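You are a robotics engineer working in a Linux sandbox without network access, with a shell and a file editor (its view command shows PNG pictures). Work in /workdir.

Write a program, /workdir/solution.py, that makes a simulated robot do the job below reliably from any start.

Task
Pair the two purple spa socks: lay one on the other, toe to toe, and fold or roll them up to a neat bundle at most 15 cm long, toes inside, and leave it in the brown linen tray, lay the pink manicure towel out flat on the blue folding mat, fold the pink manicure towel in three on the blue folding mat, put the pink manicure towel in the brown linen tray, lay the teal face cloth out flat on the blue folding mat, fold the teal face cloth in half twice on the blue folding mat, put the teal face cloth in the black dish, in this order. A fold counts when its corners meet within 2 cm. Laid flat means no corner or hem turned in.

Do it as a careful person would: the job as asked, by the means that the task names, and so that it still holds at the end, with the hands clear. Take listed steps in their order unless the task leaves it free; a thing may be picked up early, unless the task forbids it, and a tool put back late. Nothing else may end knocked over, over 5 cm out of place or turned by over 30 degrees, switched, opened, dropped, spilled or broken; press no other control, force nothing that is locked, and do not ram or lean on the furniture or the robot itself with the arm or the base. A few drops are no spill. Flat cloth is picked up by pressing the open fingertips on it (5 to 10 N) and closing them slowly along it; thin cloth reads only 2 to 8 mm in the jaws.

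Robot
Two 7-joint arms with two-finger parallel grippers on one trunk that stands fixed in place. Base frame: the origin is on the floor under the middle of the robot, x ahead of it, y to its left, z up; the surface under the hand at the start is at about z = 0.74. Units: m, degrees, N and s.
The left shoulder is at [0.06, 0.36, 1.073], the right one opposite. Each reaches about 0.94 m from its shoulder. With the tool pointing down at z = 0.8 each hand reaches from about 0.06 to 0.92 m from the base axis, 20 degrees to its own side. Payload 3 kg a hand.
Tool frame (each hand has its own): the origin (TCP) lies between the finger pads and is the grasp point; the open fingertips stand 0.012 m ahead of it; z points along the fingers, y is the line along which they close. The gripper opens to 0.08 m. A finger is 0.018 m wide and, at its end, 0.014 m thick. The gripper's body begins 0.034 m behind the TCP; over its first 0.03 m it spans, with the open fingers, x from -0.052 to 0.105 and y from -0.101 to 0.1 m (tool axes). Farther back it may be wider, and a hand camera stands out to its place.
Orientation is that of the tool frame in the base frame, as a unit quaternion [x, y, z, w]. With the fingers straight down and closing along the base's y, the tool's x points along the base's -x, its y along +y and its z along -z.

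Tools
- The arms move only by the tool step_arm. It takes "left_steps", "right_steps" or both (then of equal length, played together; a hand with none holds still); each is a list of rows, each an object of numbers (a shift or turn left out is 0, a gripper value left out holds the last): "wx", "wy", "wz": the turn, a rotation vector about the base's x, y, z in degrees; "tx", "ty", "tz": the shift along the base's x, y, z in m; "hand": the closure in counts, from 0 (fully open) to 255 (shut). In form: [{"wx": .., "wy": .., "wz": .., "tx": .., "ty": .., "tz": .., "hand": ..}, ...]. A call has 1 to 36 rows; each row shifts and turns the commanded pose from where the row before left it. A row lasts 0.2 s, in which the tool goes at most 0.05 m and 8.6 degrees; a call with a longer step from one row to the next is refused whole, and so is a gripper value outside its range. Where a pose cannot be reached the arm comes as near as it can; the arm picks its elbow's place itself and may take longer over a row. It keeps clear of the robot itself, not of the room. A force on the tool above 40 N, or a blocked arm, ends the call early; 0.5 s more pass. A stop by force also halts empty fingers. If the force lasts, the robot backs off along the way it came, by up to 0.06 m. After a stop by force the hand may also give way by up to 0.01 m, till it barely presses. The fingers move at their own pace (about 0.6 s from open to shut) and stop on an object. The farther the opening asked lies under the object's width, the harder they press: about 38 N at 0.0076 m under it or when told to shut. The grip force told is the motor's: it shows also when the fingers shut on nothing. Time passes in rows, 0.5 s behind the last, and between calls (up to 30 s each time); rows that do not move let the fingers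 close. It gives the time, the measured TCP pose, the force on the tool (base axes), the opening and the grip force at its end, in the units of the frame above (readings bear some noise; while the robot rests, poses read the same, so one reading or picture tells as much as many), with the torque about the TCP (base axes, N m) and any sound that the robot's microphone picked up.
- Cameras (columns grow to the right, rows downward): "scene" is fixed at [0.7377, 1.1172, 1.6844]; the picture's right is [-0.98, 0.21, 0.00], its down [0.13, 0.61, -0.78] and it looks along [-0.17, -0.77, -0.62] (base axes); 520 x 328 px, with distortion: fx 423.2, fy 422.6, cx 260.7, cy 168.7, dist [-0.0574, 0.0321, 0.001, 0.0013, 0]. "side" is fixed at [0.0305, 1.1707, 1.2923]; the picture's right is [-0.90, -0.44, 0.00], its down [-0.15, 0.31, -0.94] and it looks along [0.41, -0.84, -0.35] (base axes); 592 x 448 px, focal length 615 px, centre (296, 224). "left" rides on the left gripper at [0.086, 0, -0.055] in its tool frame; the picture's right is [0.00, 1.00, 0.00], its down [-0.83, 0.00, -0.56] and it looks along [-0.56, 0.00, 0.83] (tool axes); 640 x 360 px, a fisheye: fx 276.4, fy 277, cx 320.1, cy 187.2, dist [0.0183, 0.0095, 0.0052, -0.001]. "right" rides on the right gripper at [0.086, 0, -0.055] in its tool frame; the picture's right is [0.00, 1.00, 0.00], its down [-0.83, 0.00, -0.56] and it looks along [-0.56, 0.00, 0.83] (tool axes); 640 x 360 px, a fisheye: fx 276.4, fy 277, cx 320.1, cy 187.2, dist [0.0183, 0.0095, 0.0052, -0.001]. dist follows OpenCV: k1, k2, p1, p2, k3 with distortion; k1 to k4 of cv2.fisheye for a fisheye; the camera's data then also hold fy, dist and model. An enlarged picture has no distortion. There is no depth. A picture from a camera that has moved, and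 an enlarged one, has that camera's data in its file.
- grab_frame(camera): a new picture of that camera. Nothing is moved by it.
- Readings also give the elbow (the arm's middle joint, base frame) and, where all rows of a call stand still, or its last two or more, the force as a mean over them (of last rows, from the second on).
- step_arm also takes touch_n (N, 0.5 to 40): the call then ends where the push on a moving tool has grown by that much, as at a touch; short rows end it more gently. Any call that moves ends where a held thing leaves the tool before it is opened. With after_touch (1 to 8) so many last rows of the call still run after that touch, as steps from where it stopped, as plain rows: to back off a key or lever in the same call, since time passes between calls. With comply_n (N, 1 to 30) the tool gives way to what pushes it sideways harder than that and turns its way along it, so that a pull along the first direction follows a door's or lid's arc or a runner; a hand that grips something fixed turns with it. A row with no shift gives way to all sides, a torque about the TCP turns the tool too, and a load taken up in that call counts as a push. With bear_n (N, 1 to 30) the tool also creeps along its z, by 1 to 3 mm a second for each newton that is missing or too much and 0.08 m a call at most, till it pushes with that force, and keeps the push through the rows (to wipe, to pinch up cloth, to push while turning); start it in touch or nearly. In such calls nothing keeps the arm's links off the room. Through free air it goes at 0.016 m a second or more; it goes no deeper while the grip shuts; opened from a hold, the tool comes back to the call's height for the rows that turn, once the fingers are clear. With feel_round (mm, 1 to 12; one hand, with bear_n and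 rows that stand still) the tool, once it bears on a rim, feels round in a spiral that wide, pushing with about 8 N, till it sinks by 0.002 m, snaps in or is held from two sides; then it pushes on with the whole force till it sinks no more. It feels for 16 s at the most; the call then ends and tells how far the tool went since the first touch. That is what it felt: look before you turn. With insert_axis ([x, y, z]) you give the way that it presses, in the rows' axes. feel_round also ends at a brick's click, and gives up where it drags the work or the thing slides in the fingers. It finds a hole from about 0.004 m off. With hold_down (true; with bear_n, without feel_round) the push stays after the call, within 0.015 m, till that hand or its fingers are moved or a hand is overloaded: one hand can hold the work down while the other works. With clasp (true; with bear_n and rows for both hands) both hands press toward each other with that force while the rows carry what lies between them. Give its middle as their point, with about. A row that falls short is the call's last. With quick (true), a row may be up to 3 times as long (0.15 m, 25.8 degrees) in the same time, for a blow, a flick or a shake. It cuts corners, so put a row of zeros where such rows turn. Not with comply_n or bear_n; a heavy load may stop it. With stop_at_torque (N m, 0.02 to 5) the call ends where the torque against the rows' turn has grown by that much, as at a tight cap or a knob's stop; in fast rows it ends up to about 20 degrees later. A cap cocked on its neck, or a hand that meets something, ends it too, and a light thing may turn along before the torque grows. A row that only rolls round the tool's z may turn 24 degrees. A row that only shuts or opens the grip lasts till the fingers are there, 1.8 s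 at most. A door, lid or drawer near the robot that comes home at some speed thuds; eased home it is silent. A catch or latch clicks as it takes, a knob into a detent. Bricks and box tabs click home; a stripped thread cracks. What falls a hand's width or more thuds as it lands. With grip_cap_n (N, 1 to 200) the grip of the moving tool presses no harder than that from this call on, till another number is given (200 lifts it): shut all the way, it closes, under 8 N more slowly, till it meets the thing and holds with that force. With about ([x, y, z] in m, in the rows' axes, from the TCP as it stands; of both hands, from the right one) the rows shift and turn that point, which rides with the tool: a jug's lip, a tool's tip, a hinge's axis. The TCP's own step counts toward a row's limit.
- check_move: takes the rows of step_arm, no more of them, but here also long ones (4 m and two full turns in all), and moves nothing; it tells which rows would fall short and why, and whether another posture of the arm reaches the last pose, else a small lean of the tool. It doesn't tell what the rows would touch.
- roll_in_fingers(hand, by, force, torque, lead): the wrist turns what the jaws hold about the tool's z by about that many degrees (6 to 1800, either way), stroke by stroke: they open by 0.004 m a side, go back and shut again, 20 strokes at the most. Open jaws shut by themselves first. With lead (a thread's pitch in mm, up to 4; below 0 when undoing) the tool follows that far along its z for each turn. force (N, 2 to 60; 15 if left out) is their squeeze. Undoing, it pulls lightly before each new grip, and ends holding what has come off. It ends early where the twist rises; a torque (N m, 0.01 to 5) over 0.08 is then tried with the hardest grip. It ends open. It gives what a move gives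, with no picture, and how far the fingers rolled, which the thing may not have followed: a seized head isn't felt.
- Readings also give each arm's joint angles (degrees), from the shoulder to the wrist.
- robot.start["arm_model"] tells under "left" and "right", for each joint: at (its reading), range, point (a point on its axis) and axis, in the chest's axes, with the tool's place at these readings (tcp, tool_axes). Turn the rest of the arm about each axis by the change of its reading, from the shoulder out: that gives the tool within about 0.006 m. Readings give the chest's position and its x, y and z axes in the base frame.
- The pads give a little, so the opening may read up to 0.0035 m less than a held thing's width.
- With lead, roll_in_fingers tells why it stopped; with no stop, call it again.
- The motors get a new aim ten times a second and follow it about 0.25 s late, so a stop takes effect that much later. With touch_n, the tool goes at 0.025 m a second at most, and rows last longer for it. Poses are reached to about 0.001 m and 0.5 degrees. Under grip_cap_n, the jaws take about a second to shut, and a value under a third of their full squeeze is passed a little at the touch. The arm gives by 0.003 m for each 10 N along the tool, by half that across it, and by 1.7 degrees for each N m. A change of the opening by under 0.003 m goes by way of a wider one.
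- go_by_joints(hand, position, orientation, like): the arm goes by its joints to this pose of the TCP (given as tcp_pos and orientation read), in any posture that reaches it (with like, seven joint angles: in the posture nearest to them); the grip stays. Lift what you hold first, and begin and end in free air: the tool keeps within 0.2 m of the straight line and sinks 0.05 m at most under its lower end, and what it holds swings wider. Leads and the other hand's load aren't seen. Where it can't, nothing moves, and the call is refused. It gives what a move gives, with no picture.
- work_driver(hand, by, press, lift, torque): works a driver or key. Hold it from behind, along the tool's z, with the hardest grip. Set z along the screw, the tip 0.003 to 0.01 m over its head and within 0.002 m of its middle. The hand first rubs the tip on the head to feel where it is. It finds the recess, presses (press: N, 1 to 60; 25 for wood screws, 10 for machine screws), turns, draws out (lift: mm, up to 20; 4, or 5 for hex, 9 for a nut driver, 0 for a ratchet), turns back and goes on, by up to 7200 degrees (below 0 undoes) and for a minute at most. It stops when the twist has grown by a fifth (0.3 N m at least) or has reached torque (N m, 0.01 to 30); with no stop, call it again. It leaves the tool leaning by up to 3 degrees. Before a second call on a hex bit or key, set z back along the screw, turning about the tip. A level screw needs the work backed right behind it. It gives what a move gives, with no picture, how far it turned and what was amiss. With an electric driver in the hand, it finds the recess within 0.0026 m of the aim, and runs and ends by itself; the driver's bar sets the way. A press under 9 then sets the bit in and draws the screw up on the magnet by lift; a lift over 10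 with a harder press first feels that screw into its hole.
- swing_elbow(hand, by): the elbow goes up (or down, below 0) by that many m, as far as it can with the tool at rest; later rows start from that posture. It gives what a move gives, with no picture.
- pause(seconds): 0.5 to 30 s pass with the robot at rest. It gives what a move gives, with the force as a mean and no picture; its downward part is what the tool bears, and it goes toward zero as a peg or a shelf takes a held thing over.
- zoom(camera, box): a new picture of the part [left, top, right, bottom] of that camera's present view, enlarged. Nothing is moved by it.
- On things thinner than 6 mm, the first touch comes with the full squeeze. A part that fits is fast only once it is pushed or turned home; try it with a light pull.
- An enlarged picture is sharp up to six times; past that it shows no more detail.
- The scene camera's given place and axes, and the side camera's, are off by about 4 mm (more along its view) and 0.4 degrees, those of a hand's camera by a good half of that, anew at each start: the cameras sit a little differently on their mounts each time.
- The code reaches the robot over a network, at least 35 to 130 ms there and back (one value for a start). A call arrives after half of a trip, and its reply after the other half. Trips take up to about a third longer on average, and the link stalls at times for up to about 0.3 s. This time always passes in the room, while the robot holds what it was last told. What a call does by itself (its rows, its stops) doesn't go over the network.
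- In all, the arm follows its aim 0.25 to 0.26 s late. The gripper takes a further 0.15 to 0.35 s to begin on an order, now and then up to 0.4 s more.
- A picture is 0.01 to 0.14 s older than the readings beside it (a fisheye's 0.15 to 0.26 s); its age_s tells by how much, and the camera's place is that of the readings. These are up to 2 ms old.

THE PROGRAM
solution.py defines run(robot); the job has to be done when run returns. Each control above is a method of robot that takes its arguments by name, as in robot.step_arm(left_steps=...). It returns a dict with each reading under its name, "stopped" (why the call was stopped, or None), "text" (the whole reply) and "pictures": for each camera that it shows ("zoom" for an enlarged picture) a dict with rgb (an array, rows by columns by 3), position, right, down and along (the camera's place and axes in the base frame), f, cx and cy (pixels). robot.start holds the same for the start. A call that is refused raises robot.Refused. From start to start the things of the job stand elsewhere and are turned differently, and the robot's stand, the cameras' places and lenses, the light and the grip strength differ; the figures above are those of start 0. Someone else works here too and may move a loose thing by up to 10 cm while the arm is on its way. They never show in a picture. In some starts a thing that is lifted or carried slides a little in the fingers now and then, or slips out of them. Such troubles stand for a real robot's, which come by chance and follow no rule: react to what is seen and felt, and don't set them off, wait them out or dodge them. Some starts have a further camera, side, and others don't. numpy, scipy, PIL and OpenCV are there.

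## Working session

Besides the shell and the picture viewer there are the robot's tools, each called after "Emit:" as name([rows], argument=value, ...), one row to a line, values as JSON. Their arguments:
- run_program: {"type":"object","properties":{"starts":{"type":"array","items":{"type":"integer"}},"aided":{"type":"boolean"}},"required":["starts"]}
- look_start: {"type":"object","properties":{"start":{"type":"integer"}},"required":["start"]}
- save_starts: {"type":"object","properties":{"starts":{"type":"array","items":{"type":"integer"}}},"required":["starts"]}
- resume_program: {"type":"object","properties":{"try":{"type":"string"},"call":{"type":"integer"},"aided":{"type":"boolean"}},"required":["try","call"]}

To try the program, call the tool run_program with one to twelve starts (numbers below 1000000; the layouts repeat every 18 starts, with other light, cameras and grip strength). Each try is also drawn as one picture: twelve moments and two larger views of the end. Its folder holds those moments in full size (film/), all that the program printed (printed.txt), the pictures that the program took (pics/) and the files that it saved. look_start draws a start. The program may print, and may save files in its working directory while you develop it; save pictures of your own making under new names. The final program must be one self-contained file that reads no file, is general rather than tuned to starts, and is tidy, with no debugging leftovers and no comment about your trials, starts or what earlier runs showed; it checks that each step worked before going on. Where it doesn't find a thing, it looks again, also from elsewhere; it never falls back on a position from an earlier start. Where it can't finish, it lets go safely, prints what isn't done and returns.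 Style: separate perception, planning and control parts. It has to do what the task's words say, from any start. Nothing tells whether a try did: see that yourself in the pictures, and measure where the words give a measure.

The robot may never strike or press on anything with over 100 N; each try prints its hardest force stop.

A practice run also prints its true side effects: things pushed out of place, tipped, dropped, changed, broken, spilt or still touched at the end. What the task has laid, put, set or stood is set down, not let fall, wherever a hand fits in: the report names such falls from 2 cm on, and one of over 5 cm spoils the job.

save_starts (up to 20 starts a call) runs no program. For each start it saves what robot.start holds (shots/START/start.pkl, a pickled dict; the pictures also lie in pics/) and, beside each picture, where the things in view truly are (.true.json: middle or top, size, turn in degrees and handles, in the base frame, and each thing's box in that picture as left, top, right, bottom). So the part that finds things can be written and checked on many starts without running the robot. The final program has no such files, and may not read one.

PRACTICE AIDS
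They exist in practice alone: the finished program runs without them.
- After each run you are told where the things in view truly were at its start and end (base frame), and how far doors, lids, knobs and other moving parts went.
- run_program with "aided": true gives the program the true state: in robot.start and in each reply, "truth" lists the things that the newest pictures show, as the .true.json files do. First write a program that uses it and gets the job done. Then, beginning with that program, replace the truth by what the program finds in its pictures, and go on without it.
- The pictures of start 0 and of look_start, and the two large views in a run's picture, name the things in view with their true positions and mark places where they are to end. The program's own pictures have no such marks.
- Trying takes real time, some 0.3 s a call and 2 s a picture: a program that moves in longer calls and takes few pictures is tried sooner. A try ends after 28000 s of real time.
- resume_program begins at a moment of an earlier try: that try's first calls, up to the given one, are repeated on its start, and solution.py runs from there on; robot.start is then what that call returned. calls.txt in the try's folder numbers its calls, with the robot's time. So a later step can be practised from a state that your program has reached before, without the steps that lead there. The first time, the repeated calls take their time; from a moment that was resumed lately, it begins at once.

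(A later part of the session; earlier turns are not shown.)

```bash
cd /workdir/dev && cat p1_perception.py
```

```text
# ======================================================================== perception

# Hue range, least saturation and least brightness of each coloured thing.
COLOURS = {
    "purple": (243, 305, 0.18, 0.10),
    "pink": (312, 372, 0.14, 0.20),
    "teal": (155, 196, 0.36, 0.08),
    "blue": (208, 236, 0.27, 0.12),
    "brown": (13, 33, 0.24, 0.12),
}


def project(picture, points):
    """Pixel columns and rows at which a picture shows base-frame points."""
    d = points - picture["position"]
    x, y, z = d @ picture["right"], d @ picture["down"], d @ picture["along"]
    k = picture.get("dist")
    if picture.get("model") == "fisheye":
        r = np.hypot(x, y) + 1e-9
        t = np.arctan2(r, z)
        t2 = t * t
        scale = t * (1 + t2 * (k[0] + t2 * (k[1] + t2 * (k[2] + t2 * k[3])))) / r
        u, v = x * scale, y * scale
    else:
        z = np.maximum(z, 1e-3)
        u, v = x / z, y / z
        if k is not None:
            r2 = u * u + v * v
            scale = 1 + r2 * (k[0] + r2 * (k[1] + r2 * k[4]))
            u, v = (u * scale + 2 * k[2] * u * v + k[3] * (r2 + 2 * u * u),
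                    v * scale + k[2] * (r2 + 2 * v * v) + 2 * k[3] * u * v)
    return u * picture["f"] + picture["cx"], v * picture.get("fy", picture["f"]) + picture["cy"]


def clear_of_fingers(picture, points, wide_open):
    """Which points a hand's camera sees above its fingers, and between them if they are wide open."""
    d = points - picture["position"]
    x, y, z = d @ picture["right"], d @ picture["down"], d @ picture["along"]
    return (z > 0.3 * np.abs(x)) & ((y < 0.24 * z) | (wide_open & (np.abs(x) < 0.3 * z) & (y < 0.6 * z)))


class Grid:
    """A map of part of the table: rows run along x and columns along y."""

    def __init__(self, middle, half, cell):
        self.cell = cell
        self.origin = np.asarray(middle, float)[:2] - half
        self.shape = tuple(int(n) for n in np.round(2 * np.ones(2) * half / cell))

    def points(self, z):
        rows, cols = np.indices(self.shape, dtype=np.float32)
        return np.dstack([self.origin[0] + rows * self.cell, self.origin[1] + cols * self.cell, z + 0 * rows])

    def to_world(self, col_row):
        return np.asarray(col_row, float)[..., ::-1] * self.cell + self.origin

    def to_cell(self, xy):
        return ((np.asarray(xy, float) - self.origin) / self.cell)[..., ::-1]

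    def sample(self, layer, xy):
        cells = np.round(self.to_cell(xy)).astype(int)
        return layer[np.clip(cells[..., 1], 0, self.shape[0] - 1), np.clip(cells[..., 0], 0, self.shape[1] - 1)]

    def mark(self, xy):
        """A mask of the cells in which these points lie."""
        cols, rows = np.round(self.to_cell(xy)).astype(int).T
        inside = (rows >= 0) & (rows < self.shape[0]) & (cols >= 0) & (cols < self.shape[1])
        mask = np.zeros(self.shape, np.uint8)
        mask[rows[inside], cols[inside]] = 1
        return mask


def rectify(picture, grid, z, wide_open=True):
    """The picture laid onto the grid at height z, and the cells that it shows."""
    points = grid.points(z)
    u, v = project(picture, points)
    rows, cols = picture["rgb"].shape[:2]
    seen = (u >= 0) & (u <= cols - 1) & (v >= 0) & (v <= rows - 1) & clear_of_fingers(picture, points, wide_open)
    rgb = cv2.remap(picture["rgb"], u.astype(np.float32), v.astype(np.float32), cv2.INTER_LINEAR)
    return rgb, seen


def colour_mask(rgb, colour, darkest=0.55):
    hue, sat, val = cv2.split(cv2.cvtColor(cv2.GaussianBlur(rgb, (3, 3), 0).astype(np.float32) / 255,
                                           cv2.COLOR_RGB2HSV))
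    if colour == "black":
        surround = cv2.morphologyEx(cv2.blur(val, (5, 5)), cv2.MORPH_CLOSE, np.ones((91, 91), np.uint8))
        return (val < darkest * surround) & (sat * val < 0.075)
    low, high, least_sat, least_val = COLOURS[colour]
    return ((hue - low) % 360 <= high - low) & (sat >= least_sat) & (val >= least_val)


def disc(radius):
    return cv2.getStructuringElement(cv2.MORPH_ELLIPSE, (2 * radius + 1, 2 * radius + 1))


def blobs(mask, grid, least_area):
    """Filled connected parts of a mask, the largest first."""
    mask = cv2.morphologyEx(mask.astype(np.uint8), cv2.MORPH_OPEN, disc(1))
    mask = cv2.morphologyEx(mask, cv2.MORPH_CLOSE, disc(1))
    contours = cv2.findContours(mask, cv2.RETR_EXTERNAL, cv2.CHAIN_APPROX_NONE)[0]
    shapes = [Shape(grid, c) for c in contours if cv2.contourArea(c) * grid.cell ** 2 >= least_area]
    return sorted(shapes, key=lambda shape: -shape.area)


class Shape:
    """The outline of a thing seen from above, with its tightest rectangle."""

    def __init__(self, grid, contour):
        self.grid = grid
        self.mask = cv2.drawContours(np.zeros(grid.shape, np.uint8), [contour], -1, 1, -1)
        moments = cv2.moments(contour)
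        self.area = moments["m00"] * grid.cell ** 2
        self.middle = grid.to_world([moments["m10"] / moments["m00"], moments["m01"] / moments["m00"]])
        outline = grid.to_world(contour[:, 0])
        if cross(outline, np.roll(outline, -1, 0)).sum() < 0:
            outline = outline[::-1]
        self.outline = resample(outline, 0.001)
        self.box = grid.to_world(cv2.boxPoints(cv2.minAreaRect(contour)))
        a, b = self.box[1] - self.box[0], self.box[2] - self.box[1]
        a, b = sorted((a, b), key=lambda side: -np.linalg.norm(side))
        self.length, self.width, self.axis = np.linalg.norm(a) + grid.cell, np.linalg.norm(b) + grid.cell, unit(a)
        self.centre = self.box.mean(0)

    @property
    def points(self):
        return self.grid.to_world(np.argwhere(self.mask)[:, ::-1])

    @property
    def diameter(self):
        tips = self.outline[::3]
        return float(np.linalg.norm(tips[:, None] - tips[None], axis=2).max())

    def side_towards(self, way):
        """The outward direction of the rectangle's side that faces that way, and its distance from the centre."""
        sides = [(sign * axis, size / 2) for axis, size in ((self.axis, self.length), (perp(self.axis), self.width))
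                 for sign in (1, -1)]
        return max(sides, key=lambda side: side[0] @ way)

    def clearance(self, points):
        """How far inside the rectangle the outermost of these points lies; below 0 it sticks out."""
        offsets = np.abs((np.atleast_2d(points) - self.centre) @ np.c_[self.axis, perp(self.axis)])
        return float((np.array([self.length, self.width]) / 2 - offsets).min())


def resample(loop, step):
    """A closed line smoothed a little and cut into equal steps."""
    loop = sum(np.roll(loop, k, 0) for k in (-1, 0, 1)) / 3
    loop = np.vstack([loop, loop[:1]])
    run = np.r_[0, np.cumsum(np.linalg.norm(np.diff(loop, axis=0), axis=1))]
    s = np.arange(0, run[-1], step)
    return np.c_[np.interp(s, run, loop[:, 0]), np.interp(s, run, loop[:, 1])]


@dataclass(frozen=True)
class Thing:
    """A thing of the job. One that keeps its form has its outline at z; sizes are as it lies flat."""
    name: str
    colour: str
    length: float
    width: float
    z: float = MAT_Z + 0.004
    rigid: bool = False

    @property
    def diagonal(self):
        return float(np.hypot(self.length, self.width))


MAT = Thing("blue folding mat", "blue", 0.48, 0.34, MAT_Z, True)
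TRAY = Thing("brown linen tray", "brown", 0.32, 0.29, TABLE_Z + 0.03, True)
DISH = Thing("black dish", "black", 0.20, 0.20, TABLE_Z + 0.025, True)
SOCKS = Thing("purple spa socks", "purple", 0.38, 0.08, TABLE_Z + 0.003)
TOWEL = Thing("pink manicure towel", "pink", 0.38, 0.26)
FACE_CLOTH = Thing("teal face cloth", "teal", 0.26, 0.26)
THINGS = (MAT, TRAY, DISH, SOCKS, TOWEL, FACE_CLOTH)
TABLE_MAP = Grid((0.63, 0.0), np.array([0.45, 0.81]), 0.003)
TABLE_HALF_WIDTH = 0.66


def is_whole(shape, seen):
    """Whether a shape keeps off the edge of what the picture shows."""
    return not (shape.mask > cv2.erode(seen.astype(np.uint8), disc(2), borderValue=0)).any()


def on_table(grid, mat):
    """The cells of a grid that lie on the table with the mat."""
    if mat is None:
        return np.ones(grid.shape, bool)
    offsets = grid.points(0)[..., :2] - mat.centre
    return (offsets[..., 0] > -mat.width / 2 - 0.022) & (np.abs(offsets[..., 1]) < TABLE_HALF_WIDTH)


def find_thing(picture, thing, mat):
    """The shapes of a thing in a wide picture, the likeliest first."""
    rgb, seen = rectify(picture, TABLE_MAP, thing.z)
    allowed = seen & on_table(TABLE_MAP, None if thing is MAT else mat)
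    if not thing.rigid:
        return blobs(colour_mask(rgb, thing.colour) & allowed, TABLE_MAP, 0.003)
    found = []
    for darkest in (0.45, 0.55, 0.66) if thing.colour == "black" else (None,):
        for rough in blobs(colour_mask(rgb, thing.colour, darkest) & allowed, TABLE_MAP, 0.02):
            for shape in blobs(cv2.morphologyEx(rough.mask, cv2.MORPH_OPEN, disc(6)), TABLE_MAP, 0.02):
                misfit = max(abs(shape.length / thing.length - 1), abs(shape.width / thing.width - 1))
                if misfit < 0.2 and shape.area > 0.6 * shape.length * shape.width and is_whole(shape, seen):
                    found.append((misfit, shape))
    return [shape for _, shape in sorted(found, key=lambda pair: pair[0])]


def displacement(picture, thing, points, mat):
    """How far a thing has moved from the points that it took up, by a picture that shows part of it."""
    grid, most = Grid(points.mean(0), 0.36, 0.003), 40
    rgb, seen = rectify(picture, grid, thing.z, wide_open=False)
    for other in THINGS:
        if other is not thing and not other.rigid:
            seen &= ~colour_mask(rgb, other.colour)
    evidence = np.where(colour_mask(rgb, thing.colour), 1, -1) * (seen & on_table(grid, mat))
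    eye = picture["position"]
    shown = eye[:2] + (points[:, :2] - eye[:2]) * (eye[2] - thing.z) / np.maximum(eye[2] - points[:, 2:], 0.02)
    expected = cv2.morphologyEx(grid.mark(shown), cv2.MORPH_CLOSE, disc(3))
    fits = cv2.matchTemplate(np.pad(evidence, most).astype(np.float32), expected.astype(np.float32), cv2.TM_CCORR)
    shifts = (np.moveaxis(np.indices(fits.shape), 0, -1) - most) * grid.cell
    gains = (fits - fits[most, most]) * grid.cell ** 2 - 0.02 * np.linalg.norm(shifts, axis=2)
    best = np.unravel_index(gains.argmax(), gains.shape)
    if thing.rigid or np.linalg.norm(shifts[best]) > 0.015: note("displacement", thing.colour, shifts[best], "gain %.1f" % (gains[best] * 1e4))  # DEV
    return shifts[best] if gains[best] > 0.002 and np.linalg.norm(shifts[best]) > 0.025 else np.zeros(2)


def camera_offset(pictures, grid):
    """By how much a hand's camera stands lower than it is said to, told by the ends of the mat
    as seen from two places."""
    middles = []
    for picture in pictures:
        rgb = rectify(picture, grid, MAT_Z)[0].astype(float)
        third = len(rgb) // 3
        slope = np.diff((rgb[third:-third, :, 2] - rgb[third:-third, :, 0]).mean(0))
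        across = (np.arange(len(slope)) - len(slope) / 2) * grid.cell
        ends = [np.where(np.abs(across + sign * MAT.length / 2) < 0.02, sign * slope, 0) for sign in (1, -1)]
        if min(end.max() for end in ends) < 3:
            return 0.0
        middles.append(np.mean([np.average(across, weights=np.maximum(end - 0.3 * end.max(), 0)) for end in ends]))
    first, second = (picture["position"] for picture in pictures)
    parallax = (middles[1] - middles[0]) / (first[1] - second[1])
    return float(np.clip(parallax * (first[2] - MAT_Z), -0.015, 0.015))


def grain(rgb, mask):
    """The fine pattern of the cloth inside the mask, free of its outline and of the lighting."""
    weight = cv2.erode(mask.astype(np.uint8), disc(1)).astype(np.float32)
    light = np.log(rgb.astype(np.float32).sum(2) + 30)
    fine, coarse = (cv2.GaussianBlur(light * weight, (0, 0), s) / (cv2.GaussianBlur(weight, (0, 0), s) + 1e-4)
                    for s in (0.7, 3.0))
    return np.tanh((fine - coarse) / 0.04) * weight


class Cloth:
    """A cloth seen from two places: its outline, and how high its top lies at each point."""

    def __init__(self, shape, rgb, eye, z, heights, whole):
        self.shape, self.rgb, self.eye, self.z, self.heights, self.whole = shape, rgb, eye, z, heights, whole

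    def height_near(self, xy, radius=0.008):
        col, row = np.round(self.shape.grid.to_cell(xy)).astype(int)
        n = int(radius / self.shape.grid.cell)
        patch = self.heights[max(row - n, 0):row + n + 1, max(col - n, 0):col + n + 1]
        return float(np.nanmedian(patch)) if np.isfinite(patch).any() else self.z

    def true_place(self, xy, z):
        """Where a point of the map really is if it lies at height z."""
        return self.eye[:2] + (xy - self.eye[:2]) * (self.eye[2] - z) / (self.eye[2] - self.z)

    def level(self, percent):
        """The height under which that share of the cloth's top lies."""
        known = self.heights[np.isfinite(self.heights)]
        return float(np.percentile(known, percent)) if known.size else self.z

    @property
    def surface(self):
        """The points of the cloth's top, in space."""
        heights = np.nan_to_num(self.heights, nan=self.level(50)).astype(np.float32)
        heights = cv2.medianBlur(heights, 5)[self.shape.mask > 0][:, None]
        return np.c_[self.true_place(self.shape.points, heights), heights]


def stereo_heights(grid, z, eyes, patterns, levels):
    """For each cell of the first view, the level at which the second view agrees with it best."""
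    def blur(a):
        return cv2.GaussianBlur(a, (0, 0), 3.0)

    costs = []
    for level in levels:
        first, second = ((eye[2] - level) / (eye[2] - z) for eye in eyes)
        a, b = (grid.to_cell(eye[:2]) for eye in eyes)
        shift = b + (a * (1 - first) - b) / second
        warp = np.float32([[first / second, 0, shift[0]], [0, first / second, shift[1]]])
        moved = cv2.warpAffine(patterns[1], warp, grid.shape[::-1], flags=cv2.INTER_LINEAR | cv2.WARP_INVERSE_MAP)
        costs.append(blur((patterns[0] - moved) ** 2) / (blur(patterns[0] ** 2 + moved ** 2) + 1e-4))
    costs = np.array(costs)
    best = np.clip(costs.argmin(0), 1, len(levels) - 2)
    below, here, above = (np.take_along_axis(costs, (best + k)[None], 0)[0] for k in (-1, 0, 1))
    between = np.clip(0.5 * (below - above) / (below + above - 2 * here + 1e-6), -1, 1)
    return np.where(here < 0.45, levels[best] + between * (levels[1] - levels[0]), np.nan)


def see_cloths(pictures, grid, z, colour):
    """The cloths of that colour, the largest first; with two pictures they have their heights."""
    views = [rectify(picture, grid, z) for picture in pictures]
    masks = [colour_mask(rgb, colour) & seen for rgb, seen in views]
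    eyes = [picture["position"] for picture in pictures]
    heights = np.full(grid.shape, np.nan)
    if len(pictures) > 1 and masks[0].any():
        patterns = [grain(rgb, mask) for (rgb, _), mask in zip(views, masks)]
        heights = stereo_heights(grid, z, eyes, patterns, np.arange(TABLE_Z - 0.008, TABLE_Z + 0.08, 0.002))
    return [Cloth(shape, views[0][0], eyes[0], z, np.where(shape.mask, heights, np.nan), is_whole(shape, views[0][1]))
            for shape in blobs(masks[0], grid, 0.002)]


@dataclass
class Corner:
    """A point of the outline that may be a corner of the cloth."""
    point: np.ndarray
    on_map: np.ndarray
    edges: tuple        # unit vectors along the outline, ahead and behind
    angle: float
    height: float
    likeness: float     # 0 to 1: square, sharp, straight-edged and lying low

    @property
    def inward(self):
        return unit(self.edges[0] + self.edges[1])


def fit_line(points):
    middle = points.mean(0)
    _, spread, axes = np.linalg.svd(points - middle, full_matrices=False)
    along = axes[0] * np.sign(axes[0] @ (points[-1] - points[0]))
    return middle, along, spread[1] / np.sqrt(len(points))


def meet(p, u, q, v):
    return p + u * cross(q - p, v) / cross(u, v)


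def turn_between(a, b):
    return np.degrees(np.arctan2(cross(a, b), (a * b).sum(-1)))


def find_corners(cloth):
    """The jutting points of a cloth's outline, rated by how much they look like its corners."""
    outline = cloth.shape.outline
    count = len(outline)
    angles = turn_between(np.roll(outline, -14, 0) - outline, np.roll(outline, 14, 0) - outline) % 360
    corners, taken = [], []
    for i in np.argsort(angles):
        if angles[i] > 140:
            break
        if any(min(abs(i - j), count - abs(i - j)) < 18 for j in taken):
            continue
        taken.append(i)
        (p, u, bend_u), (q, v, bend_v) = (fit_line(outline[(i + sign * np.arange(4, 24)) % count]) for sign in (1, -1))
        angle = turn_between(u, v) % 360
        if not 5 < angle < 160:
            continue
        tip = meet(p, u, q, v)
        blunt = np.linalg.norm(outline - tip, axis=1).min()
        point = tip if blunt < 0.004 else outline[i]
        height = cloth.height_near(point + 0.014 * unit(u + v))
        doubt = (((angle - 93) / 14) ** 2 + (max(0, blunt - 0.0012) / 0.0015) ** 2
                 + ((bend_u + bend_v) / 0.0012) ** 2 + min(2.0, (max(0, height - MAT_Z - 0.009) / 0.010) ** 2))
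        corners.append(Corner(cloth.true_place(point, height), point, (u, v), angle, height, float(np.exp(-doubt / 2))))
    return corners


@dataclass
class Outline:
    """A four-sided cloth: its corners in turn, and how far the outline strays from them."""
    corners: np.ndarray
    stray: float

    @property
    def sides(self):
        return np.linalg.norm(np.roll(self.corners, -1, 0) - self.corners, axis=1)

    @property
    def middle(self):
        return self.corners.mean(0)

    def facing(self, way):
        """The corners, beginning with the two that end the side which faces that way."""
        outward = (self.corners + np.roll(self.corners, -1, 0)) / 2 - self.middle
        return np.roll(self.corners, -int(np.argmax([unit(o) @ way for o in outward])), 0)


def gap_to_side(points, a, b):
    share = np.clip((points - a) @ (b - a) / ((b - a) @ (b - a)), 0, 1)
    return np.linalg.norm(points - a - share[:, None] * (b - a), axis=1), share


def fit_outline(shape):
    """The four straight sides that follow a shape's outline best."""
    points = shape.outline
    corners = shape.box if cross(shape.box[1] - shape.box[0], shape.box[2] - shape.box[1]) > 0 else shape.box[::-1]
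    for _ in range(3):
        gaps, shares = map(np.array, zip(*(gap_to_side(points, corners[i], corners[(i + 1) % 4]) for i in range(4))))
        lines = []
        for i in range(4):
            own = points[(gaps.argmin(0) == i) & (np.abs(shares[i] - 0.5) < 0.44)]
            if len(own) < 20:
                return Outline(corners, 1.0)
            lines.append(fit_line(own)[:2])
        if any(abs(cross(lines[i - 1][1], lines[i][1])) < 0.5 for i in range(4)):
            return Outline(corners, 1.0)
        corners = np.array([meet(*lines[i - 1], *lines[i]) for i in range(4)])
    missing = max(np.linalg.norm(points - corner, axis=1).min() for corner in corners)
    return Outline(corners, float(max(gaps.min(0).max(), 0.7 * missing)))


def is_flat(cloth, outline, linen):
    """Whether a cloth lies spread to its full size, with no ridge and no corner or hem turned in."""
    sharp = [corner.on_map for corner in find_corners(cloth) if corner.likeness > 0.15]
    note("flat?", "%.3f" % (cloth.shape.area / linen.length / linen.width), outline.sides.round(3), "stray %.4f ridge %.4f" % (outline.stray, cloth.level(97) - cloth.level(25)), "base %.4f" % cloth.level(25), [int(100 * c.likeness) for c in find_corners(cloth)])  # DEV
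    return (cloth.shape.area > 0.96 * linen.length * linen.width and outline.stray < 0.0105
            and cloth.level(97) - cloth.level(25) < 0.008
            and all(any(dist(corner, point) < 0.015 for point in sharp) for corner in outline.corners))


@dataclass
class Sock:
    """A sock lying stretched out: three points of its middle line."""
    toe: np.ndarray
    heel: np.ndarray
    cuff: np.ndarray
    shape: Shape

    @property
    def foot(self):
        return unit(self.toe - self.heel)

    @property
    def leg(self):
        return unit(self.cuff - self.heel)

    @property
    def bend(self):
        """Which way the sock bends, +1 or -1; it changes when the sock is turned over."""
        return np.sign(cross(self.foot, self.leg))

    @property
    def heel_side(self):
        return -unit(self.foot + self.leg)

    def lies_like(self, other):
        return self.bend == other.bend and self.foot @ other.foot > 0.85 and dist(self.heel, other.heel) < 0.25


def fit_sock(shape):
    """The sock that a shape shows, or None if it is not one straight foot and one straight leg."""
    if not 0.30 < shape.length < 0.42:
        return None
    points = shape.points
    tips = shape.outline[::4]
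    spans = np.linalg.norm(tips[:, None] - tips[None], axis=2)
    a, b = tips[list(np.unravel_index(spans.argmax(), spans.shape))]
    share = (points - a) @ (b - a) / spans.max() ** 2
    limbs = []
    for shares in (np.arange(0.40, 0.17, -0.02), np.arange(0.60, 0.83, 0.02)):
        middles = np.array([points[np.abs(share - s) < 0.01].mean(0) for s in shares])
        limbs.append(fit_line(middles))
    if max(limb[2] for limb in limbs) > 0.004 or not 20 < abs(turn_between(limbs[0][1], -limbs[1][1])) < 80:
        return None
    heel = meet(*limbs[0][:2], *limbs[1][:2])
    ends, taper = [], []
    for _, along, _ in limbs:
        run = (points - heel) @ along
        ends.append(heel + along * np.percentile(run, 99.8))
        last, before = (np.count_nonzero(np.abs(run - run.max() + d) < 0.008) for d in (0.012, 0.06))
        taper.append(last / max(before, 1))
    toe = int(np.argmin(taper))
    return Sock(ends[toe], heel, ends[1 - toe], shape)




def part_beside(shapes, base):
    """The largest part of these shapes that lies beside the sock base, or None."""
    grid = shapes[0].grid
    covered = cv2.dilate(grid.mark(base.shape.points), disc(5))
    parts = blobs(sum(shape.mask for shape in shapes) > covered, grid, 0.0004)
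    return parts[0] if parts else None


def covers(shapes, base):
    """Whether the shapes still take up the place of the sock base."""
    return shapes[0].grid.sample(sum(shape.mask for shape in shapes), base.shape.points).mean() > 0.9


def loose_end(shape, away_from):
    """The tip of a shape that lies farthest from a point, and the way it points."""
    points = shape.points
    gaps = np.linalg.norm(points - points[np.argmax(np.linalg.norm(points - away_from, axis=1))], axis=1)
    near, far = (points[np.abs(gaps - min(gap, share * gaps.max())) < 0.01].mean(0) for gap, share in ((0.05, 0.4), (0.09, 0.9)))
    outward = unit(near - far)
    return near + outward * ((points[gaps < 0.07] - near) @ outward).max(), outward
```

```bash
cd /workdir/dev && cat p2_planning.py
```

```text
# ======================================================================== planning

ROW_TIME = 0.2
LONGEST_STRETCH = 0.695
SHORTEST_STRETCH = 0.255
TRAVEL_Z = 0.87             # the hands pass over everything on the table at this height
LAYER = 0.0035              # one thickness of cloth
FLOOR_Z = TABLE_Z + 0.004   # the inside of the tray and of the dish
YAW_MIDDLE = {"left": -75.0, "right": 75.0}     # the middle of each wrist's range


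@dataclass(frozen=True, eq=False)
class Pose:
    """A hand's place. Yaw is where its back faces (the camera is on the opposite side) and
    the jaws close across that; pitch swings the fingers that way and roll to the left of it."""
    position: np.ndarray
    yaw: float = 0.0
    pitch: float = 0.0
    roll: float = 0.0

    @property
    def rotation(self):
        return (Rotation.from_euler("ZYX", [self.yaw, -self.pitch, self.roll], degrees=True)
                * Rotation.from_quat([0, 1, 0, 0]))

    @staticmethod
    def of(position, rotation, hand):
        yaw, pitch, roll = (rotation * Rotation.from_quat([0, 1, 0, 0])).as_euler("ZYX", degrees=True)
        return Pose(position, wrap(yaw, YAW_MIDDLE[hand]), -pitch, roll)

    @property
    def xy(self):
        return self.position[:2]

    def shifted(self, by):
        return replace(self, position=self.position + by)

    def raised(self, by):
        return self.shifted([0, 0, by])

    def at_height(self, z):
        return replace(self, position=at(self.position, z))

    def moved_to(self, xy, z=None):
        return replace(self, position=at(xy, self.position[2] if z is None else z))

    def rolled(self, way, by):
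        """The pose with the fingers swung along the jaws' line, to the side that lies that way."""
        return replace(self, roll=self.roll + by * np.sign(perp(direction(self.yaw)) @ way))

    def as_vector(self):
        return np.r_[self.position, self.yaw, self.pitch, self.roll]

    def towards(self, other, share):
        v = self.as_vector() + share * (other.as_vector() - self.as_vector())
        return Pose(v[:3], *v[3:])


def interpolate(paths, step, turn=8.2):
    """Cut the hands' paths into equally many rows that keep to the step limits."""
    count = max(len(path) for path in paths.values())
    ways = {hand: np.array([p.as_vector() for p in path + path[-1:] * (count - len(path))])
            for hand, path in paths.items()}
    effort = np.full(count - 1, 1e-6)
    for way in ways.values():
        legs = np.diff(way, axis=0)
        effort = np.maximum.reduce([effort, np.linalg.norm(legs[:, :3], axis=1) / step,
                                    np.linalg.norm(legs[:, 3:], axis=1) / turn])
    run = np.r_[0, np.cumsum(effort)]
    marks = np.linspace(0, run[-1], int(np.ceil(run[-1])) + 1)[1:]
    return {hand: [Pose(v[:3], *v[3:]) for v in np.array([np.interp(marks, run, column) for column in way.T]).T]
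            for hand, way in ways.items()}


def rest_pose(hand):
    return Pose(np.array([0.42, 0.46 * SIDE[hand], 1.08]), -30 * SIDE[hand])


def stretch(hand, pose):
    """How far the wrist has to be from the shoulder for this pose."""
    along = pose.rotation.apply([0, 0, 1])
    flange = pose.position - 0.207 * along - SHOULDER[hand]
    axial = flange @ along
    return float(np.hypot(axial, np.linalg.norm(flange - axial * along) - 0.088))


def within_reach(hand, pose, low_roll=14.0):
    """The pose, with the fingers leaning away from the shoulder or towards it as far as it takes to
    reach it. Near the table they roll by low_roll at most."""
    away = direction(heading(pose.position - SHOULDER[hand]) - pose.yaw)
    if stretch(hand, pose) < SHORTEST_STRETCH:
        away = -away
    most_roll = max(abs(pose.roll), np.interp(pose.position[2], [0.78, TRAVEL_Z], [low_roll, 30]))
    for lean in np.arange(0, 36, 1.5):
        leaning = replace(pose, pitch=pose.pitch + max(lean * away[0], -6),
                          roll=float(np.clip(pose.roll + lean * away[1], -most_roll, most_roll)))
        if SHORTEST_STRETCH <= stretch(hand, leaning) <= LONGEST_STRETCH:
            break
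    return leaning


def can_reach(hand, pose):
    return 0.215 < stretch(hand, pose) < LONGEST_STRETCH + 0.005


def hover(poses, height=0.06):
    return {hand: within_reach(hand, pose.raised(height)) for hand, pose in poses.items()}


def view_poses(hand, target, height, baseline=0.10):
    """Two poses side by side from which a hand's camera looks down on a place past its fingers."""
    for back in np.arange(0, 0.5, 0.02):
        tilted = Pose(np.zeros(3), 0.0, np.degrees(np.arctan2(back, height)) - 22)
        camera = at(target - X * back, TABLE_Z + height) - tilted.rotation.apply(CAMERA_IN_TOOL)
        poses = [replace(tilted, position=camera + [0, y * SIDE[hand], 0]) for y in (baseline, 0)]
        if all(stretch(hand, pose) <= LONGEST_STRETCH for pose in poses):
            break
    return poses


def nearer_hand(xy):
    return "left" if xy[1] > 0 else "right"


def yaw_for_closing(hand, closing, turn=0.0):
    """The yaw at which the jaws close along a direction, with room for the wrist to turn by that much."""
    return wrap(heading(closing) + 90, (0.8 if abs(turn) > 60 else 0.5) * YAW_MIDDLE[hand] - turn / 2, 180)


@dataclass(frozen=True, eq=False)
class Grip:
    """Where to pinch. The inner finger stays at point while the outer one, which starts an opening
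    away in the direction outward, gathers the cloth against it. Scoop leans the outer finger lower."""
    point: np.ndarray
    outward: np.ndarray
    height: float
    opening: float
    scoop: float = 0.0
    one_sided: bool = True

    @staticmethod
    def at_edge(edge, outward, height, opening, scoop=3.0):
        """The grip whose outer finger comes down just outside a point of an edge."""
        return Grip(edge - outward * (opening - 0.005), outward, height, opening, scoop)

    def pose(self, hand, yaw, pitch=0.0):
        place = at(self.point + self.outward * self.opening / 2, self.height + FINGERTIP + 0.006)
        return within_reach(hand, Pose(place, yaw, pitch).rolled(-self.outward, self.scoop), 4.0)

    def pose_for(self, hand, turn=0.0):
        return self.pose(hand, yaw_for_closing(hand, self.outward, turn))


def corner_grip(cloth, corner, outward, opening):
    """The grip nearest a corner that has cloth all the way from the inner finger to the outer one."""
    steps = np.arange(-0.09, 0.091, 0.002)
    offsets = np.array(np.meshgrid(steps, steps)).reshape(2, -1).T
    middles = corner.on_map + offsets[np.argsort(np.linalg.norm(offsets, axis=1))]
    spots = [outward * a + perp(outward) * b
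             for a in (-opening / 2 - 0.009, 0, opening / 2 - 0.008) for b in (-0.009, 0.009)]
    middle = middles[np.argmax(sum(cloth.shape.grid.sample(cloth.shape.mask, middles + spot) for spot in spots))]
    heights = [cloth.height_near(middle + outward * a * (opening / 2 + 0.007)) for a in (-1, 0, 1)]
    point = cloth.true_place(middle, np.median(heights)) - outward * opening / 2
    return Grip(point, outward, max(np.median(heights), MAT_Z + LAYER), opening)


def trail(end, way, hang, surface, drag=0.03):
    """Places of a hand that lays a hanging cloth down so that it trails behind, moving that way."""
    return [at(end - way * (hang + drag + 0.02), surface + hang + 0.04),
            at(end - way * (hang + drag - 0.035), surface + hang - 0.03),
            at(end - way * (0.03 + drag), surface + 0.052),
            at(end, surface + FINGERTIP + 0.028)]


def fold_arc(hand, start, end):
    """Poses that carry an edge up and over, low enough not to drag the part that stays."""
    width = dist(start.position, end.position)
    return [within_reach(hand, start.towards(end, share).raised(rise * width), 6.0)
            for share, rise in ((0.06, 0.09), (0.25, 0.23), (0.5, 0.33), (0.75, 0.25), (0.94, 0.09), (1.0, 0.0))]


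def outward_lean(yaw, span):
    """How far two hands that stand back to back must lean apart to keep the arms clear."""
    return max(22 * min(1.0, abs(wrap(yaw + 90, 0, 180)) / 60), float(np.interp(span, [0.03, 0.08, 0.14], [35, 20, 0])))


def hand_pair(middle, span, yaw, way=X, roll=0.0):
    """Both hands back to back; yaw is the heading from the left hand to the right one."""
    half, lean = at(direction(yaw), 0) * span / 2, outward_lean(yaw, span)
    return {"left": within_reach("left", Pose(middle - half, yaw, lean).rolled(way, roll)),
            "right": within_reach("right", Pose(middle + half, yaw + 180, lean).rolled(way, roll))}


def pair_options(first, second):
    """The ways to share two grips between the hands, as grips and poses, the easier way first."""
    options = []
    for left, right in ((first, second), (second, first)):
        yaw = wrap(heading(right.point - left.point), -90)
        lean = outward_lean(yaw, dist(left.point, right.point))
        poses = {"left": left.pose("left", yaw, lean), "right": right.pose("right", yaw + 180, lean)}
        if abs(yaw + 90) < 128 and all(can_reach(hand, pose) for hand, pose in poses.items()):
            effort = max(abs(stretch(hand, Pose(p.position, p.yaw, lean)) - 0.45) for hand, p in poses.items())
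            options.append((effort + abs(yaw + 90) / 300, {"left": left, "right": right}, poses))
    return [option[1:] for option in sorted(options, key=lambda option: option[0])]


def by_hand(stages):
    """A list of poses for both hands as a path for each."""
    return {hand: [stage[hand] for stage in stages] for hand in stages[0]}


def sock_swing(hand, start, end, anchor, bulge):
    """Poses that lift one end of a sock while the other stays at anchor, swing it out towards bulge so
    that the heel comes down on that side, and lay it at end."""
    lift, length = 0.22, dist(start.xy, anchor)
    slack = min(0.99, (length - lift + 0.025) / length)
    stops = ((start, slack, lift, 0.3, 0), (end, slack, lift, 1, 0.096), (end, 0.84, 0.08, 1, 0.12), (end, 0.96, 0.035, 1, 0.042))
    return [within_reach(hand, start.towards(end, done).moved_to(anchor + (over.xy - anchor) * share + bulge * out,
                                                                   TABLE_Z + FINGERTIP + height))
            for over, share, height, done, out in stops] + [end]


def rate_hems(shape, corners, linen):
    """Pairs of corners with the chance that they lie on one hem."""
    cells = shape.points[::50]
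    rated = []
    for i, a in enumerate(corners):
        for b in corners[:i]:
            span = b.point - a.point
            length = np.linalg.norm(span)
            if not 0.115 < length < linen.length + 0.02:
                continue
            aim_a, aim_b = (np.exp(-(min(abs(turn_between(edge, towards)) for edge in corner.edges) / 16) ** 2)
                            for corner, towards in ((a, span), (b, -span)))
            both = a.likeness * b.likeness * (0.4 + 0.3 * aim_a + 0.3 * aim_b)
            one = max(a.likeness * aim_a, b.likeness * aim_b) * min(1.0, length / linen.width) ** 2
            straight = aim_a * aim_b * min(1.0, length / linen.width) ** 2
            one_sided = np.clip(abs(np.mean(cross(span, cells - a.on_map) > 0) - 0.5) / 0.3 - 0.5, 0.05, 1)
            rated.append(((both + 0.22 * one + 0.03 * straight) * one_sided, a, b))
    return rated


def place_on_mat(mat, linen):
    """Where to lay a cloth: well on the mat, and as far from either shoulder as that allows."""
    slack = np.array([mat.width - linen.width, mat.length - linen.length]) / 2 - 0.027
    return mat.centre + np.clip(np.array([0.55, 0.0]) - mat.centre, -slack, slack)


def laying_options(linen, place, middle, yaw, span, side, bite):
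    """Ways for two hands that hold a hem to lay the cloth out at place, the best first: the direction
    in which they move, the stages that swing them round, and those that lay it down."""
    by_short_hem = linen.length > linen.width > span
    size = linen.length if by_short_hem else linen.width
    hang = size - bite + 0.008
    across = sorted((-180, 0), key=lambda goal: abs(goal - yaw))
    goals = across + [-90] if by_short_hem else [-90] + across * (linen.length == linen.width)
    for goal in goals:
        way = perp(direction(goal)) * side
        stops = trail(place + way * (hang - size / 2 + 0.01), way, hang, MAT_Z, 0.025)
        swing = [hand_pair(middle + (stops[0] - middle) * share, span - 0.006, yaw + (goal - yaw) * share)
                 for share in (0.2, 0.4, 0.6, 0.8, 1.0)]
        laying = [hand_pair(stop, span - 0.003, goal, way, roll) for stop, roll in zip(stops[1:], (0, 0, 18))]
        yield way, swing, laying


@dataclass(frozen=True, eq=False)
class Fold:
    """The side that faces way is laid over that share of the cloth, plus extra. A skew turns the flap,
    to make up for the inner layer that the next fold pushes out."""
    way: np.ndarray
    share: float
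    extra: float
    layers: int
    hands: int
    skew: float = 0.0

    def moves(self, outline):
        """Each grip, with the place to which its point goes."""
        a, b, c, d = outline.facing(self.way)
        inset = unit(b - a) * 0.016
        lanes = [(a + inset, d + inset), (b - inset, c - inset)] if self.hands == 2 else [((a + b) / 2, (c + d) / 2)]
        moves = []
        for edge, opposite in lanes:
            grip = Grip.at_edge(edge, unit(a + b - c - d), MAT_Z + LAYER + 0.0115 * (self.layers - 1), 0.05 + 0.005 * self.layers)
            target = edge + unit(opposite - edge) * (dist(edge, opposite) * self.share + self.extra - dist(edge, grip.point))
            moves.append((grip, outline.middle + turned(target - outline.middle, self.skew)))
        return moves

    def sides_after(self, outline):
        """The lengths that the outline's sides should have after the fold, beginning with the fold line."""
        return Outline(outline.facing(self.way), 0).sides * np.array([1, 1 - self.share / 2] * 2)


TOWEL_FOLDS = (Fold(Y, 2 / 3, -0.005, 1, 2), Fold(-Y, 1.0, 0.0, 1, 2))
FACE_CLOTH_FOLDS = (Fold(Y, 1.0, 0.0, 1, 2, -4.0), Fold(X, 1.0, 0.0, 2, 1))


def towing_path(start, outward, stops, height):
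    """Poses that tow a cloth by its raised end through some places, the hand turning as the cloth does."""
    tail, poses = start.xy - outward * 0.14, []
    for before, after in zip([start.xy] + stops, stops):
        for place in np.linspace(before, after, int(dist(before, after) / 0.04) + 2)[1:]:
            tail = place + unit(tail - place) * 0.14
            poses.append(Pose(at(place, height), start.yaw + turn_between(outward, place - tail)))
    return poses


def sock_lane(hand, mat, base, others):
    """Where to lay out a sock: the place of its toe end, the way to trail it and the way its foot points."""
    if hand == "right":
        return mat.centre + Y * 0.15, Y, Y
    if base:
        way = unit(base.toe - base.cuff)
        beside = perp(way) * np.sign(perp(way) @ (mat.centre + [0.04, 0.41] - base.shape.middle))
        return base.toe - base.foot * 0.05 + beside * 0.135, way, base.foot
    lanes = [mat.centre + [-0.08, mat.length / 2 + gap] for gap in (0.12, 0.27)]
    return max(lanes, key=lambda lane: min([abs(shape.middle[1] - lane[1]) for shape in others], default=0)), -X, -X


def tray_halves(tray):
    """The middles of the tray's near half and far half, and the way along them away from the mat."""
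    outward, half = tray.side_towards(X)
    return tray.centre - outward * (half / 2 - 0.003), tray.centre + outward * (half / 2 - 0.009), tray.side_towards(-Y)[0]


def towel_place(tray):
    _, far, way = tray_halves(tray)
    return way, far


def bundle_grip(cloth, outward):
    """A grip that reaches right through the bundle, over its last fold, which faces outward."""
    points = cloth.surface[:, :2]
    middle = points.mean(0)
    if V.get("bundle") == "across":  # DEV
        out = perp(outward); return Grip(middle + outward * 0.01 - out * 0.04, out, TABLE_Z + 0.025, 0.08, 0.0, False)  # DEV
    edge = middle + outward * (np.percentile((points - middle) @ outward, 99) - V.get("bite", 0.005))
    return Grip.at_edge(edge, outward, TABLE_Z + 0.025, FULL_OPENING)


def bundle_route(grip, tray, mat):
    """The hand that takes the bundle, where it brings it, and whether that is in the tray."""
    near, _, way = tray_halves(tray)
    if can_reach("right", grip.pose_for("right")) and grip.point[1] < mat.centre[1] + mat.length / 2:
        return "right", near - way * 0.06, True
    goal = near - way * (tray.side_towards(way)[1] - 0.085)
    if dist(goal, SHOULDER["left"][:2]) < V.get("direct", 0.81):
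        return "left", goal, True
    return "left", np.array([mat.centre[0] + 0.03, np.clip(0.0, mat.centre[1] - 0.1, mat.centre[1] + 0.1)]), False
```

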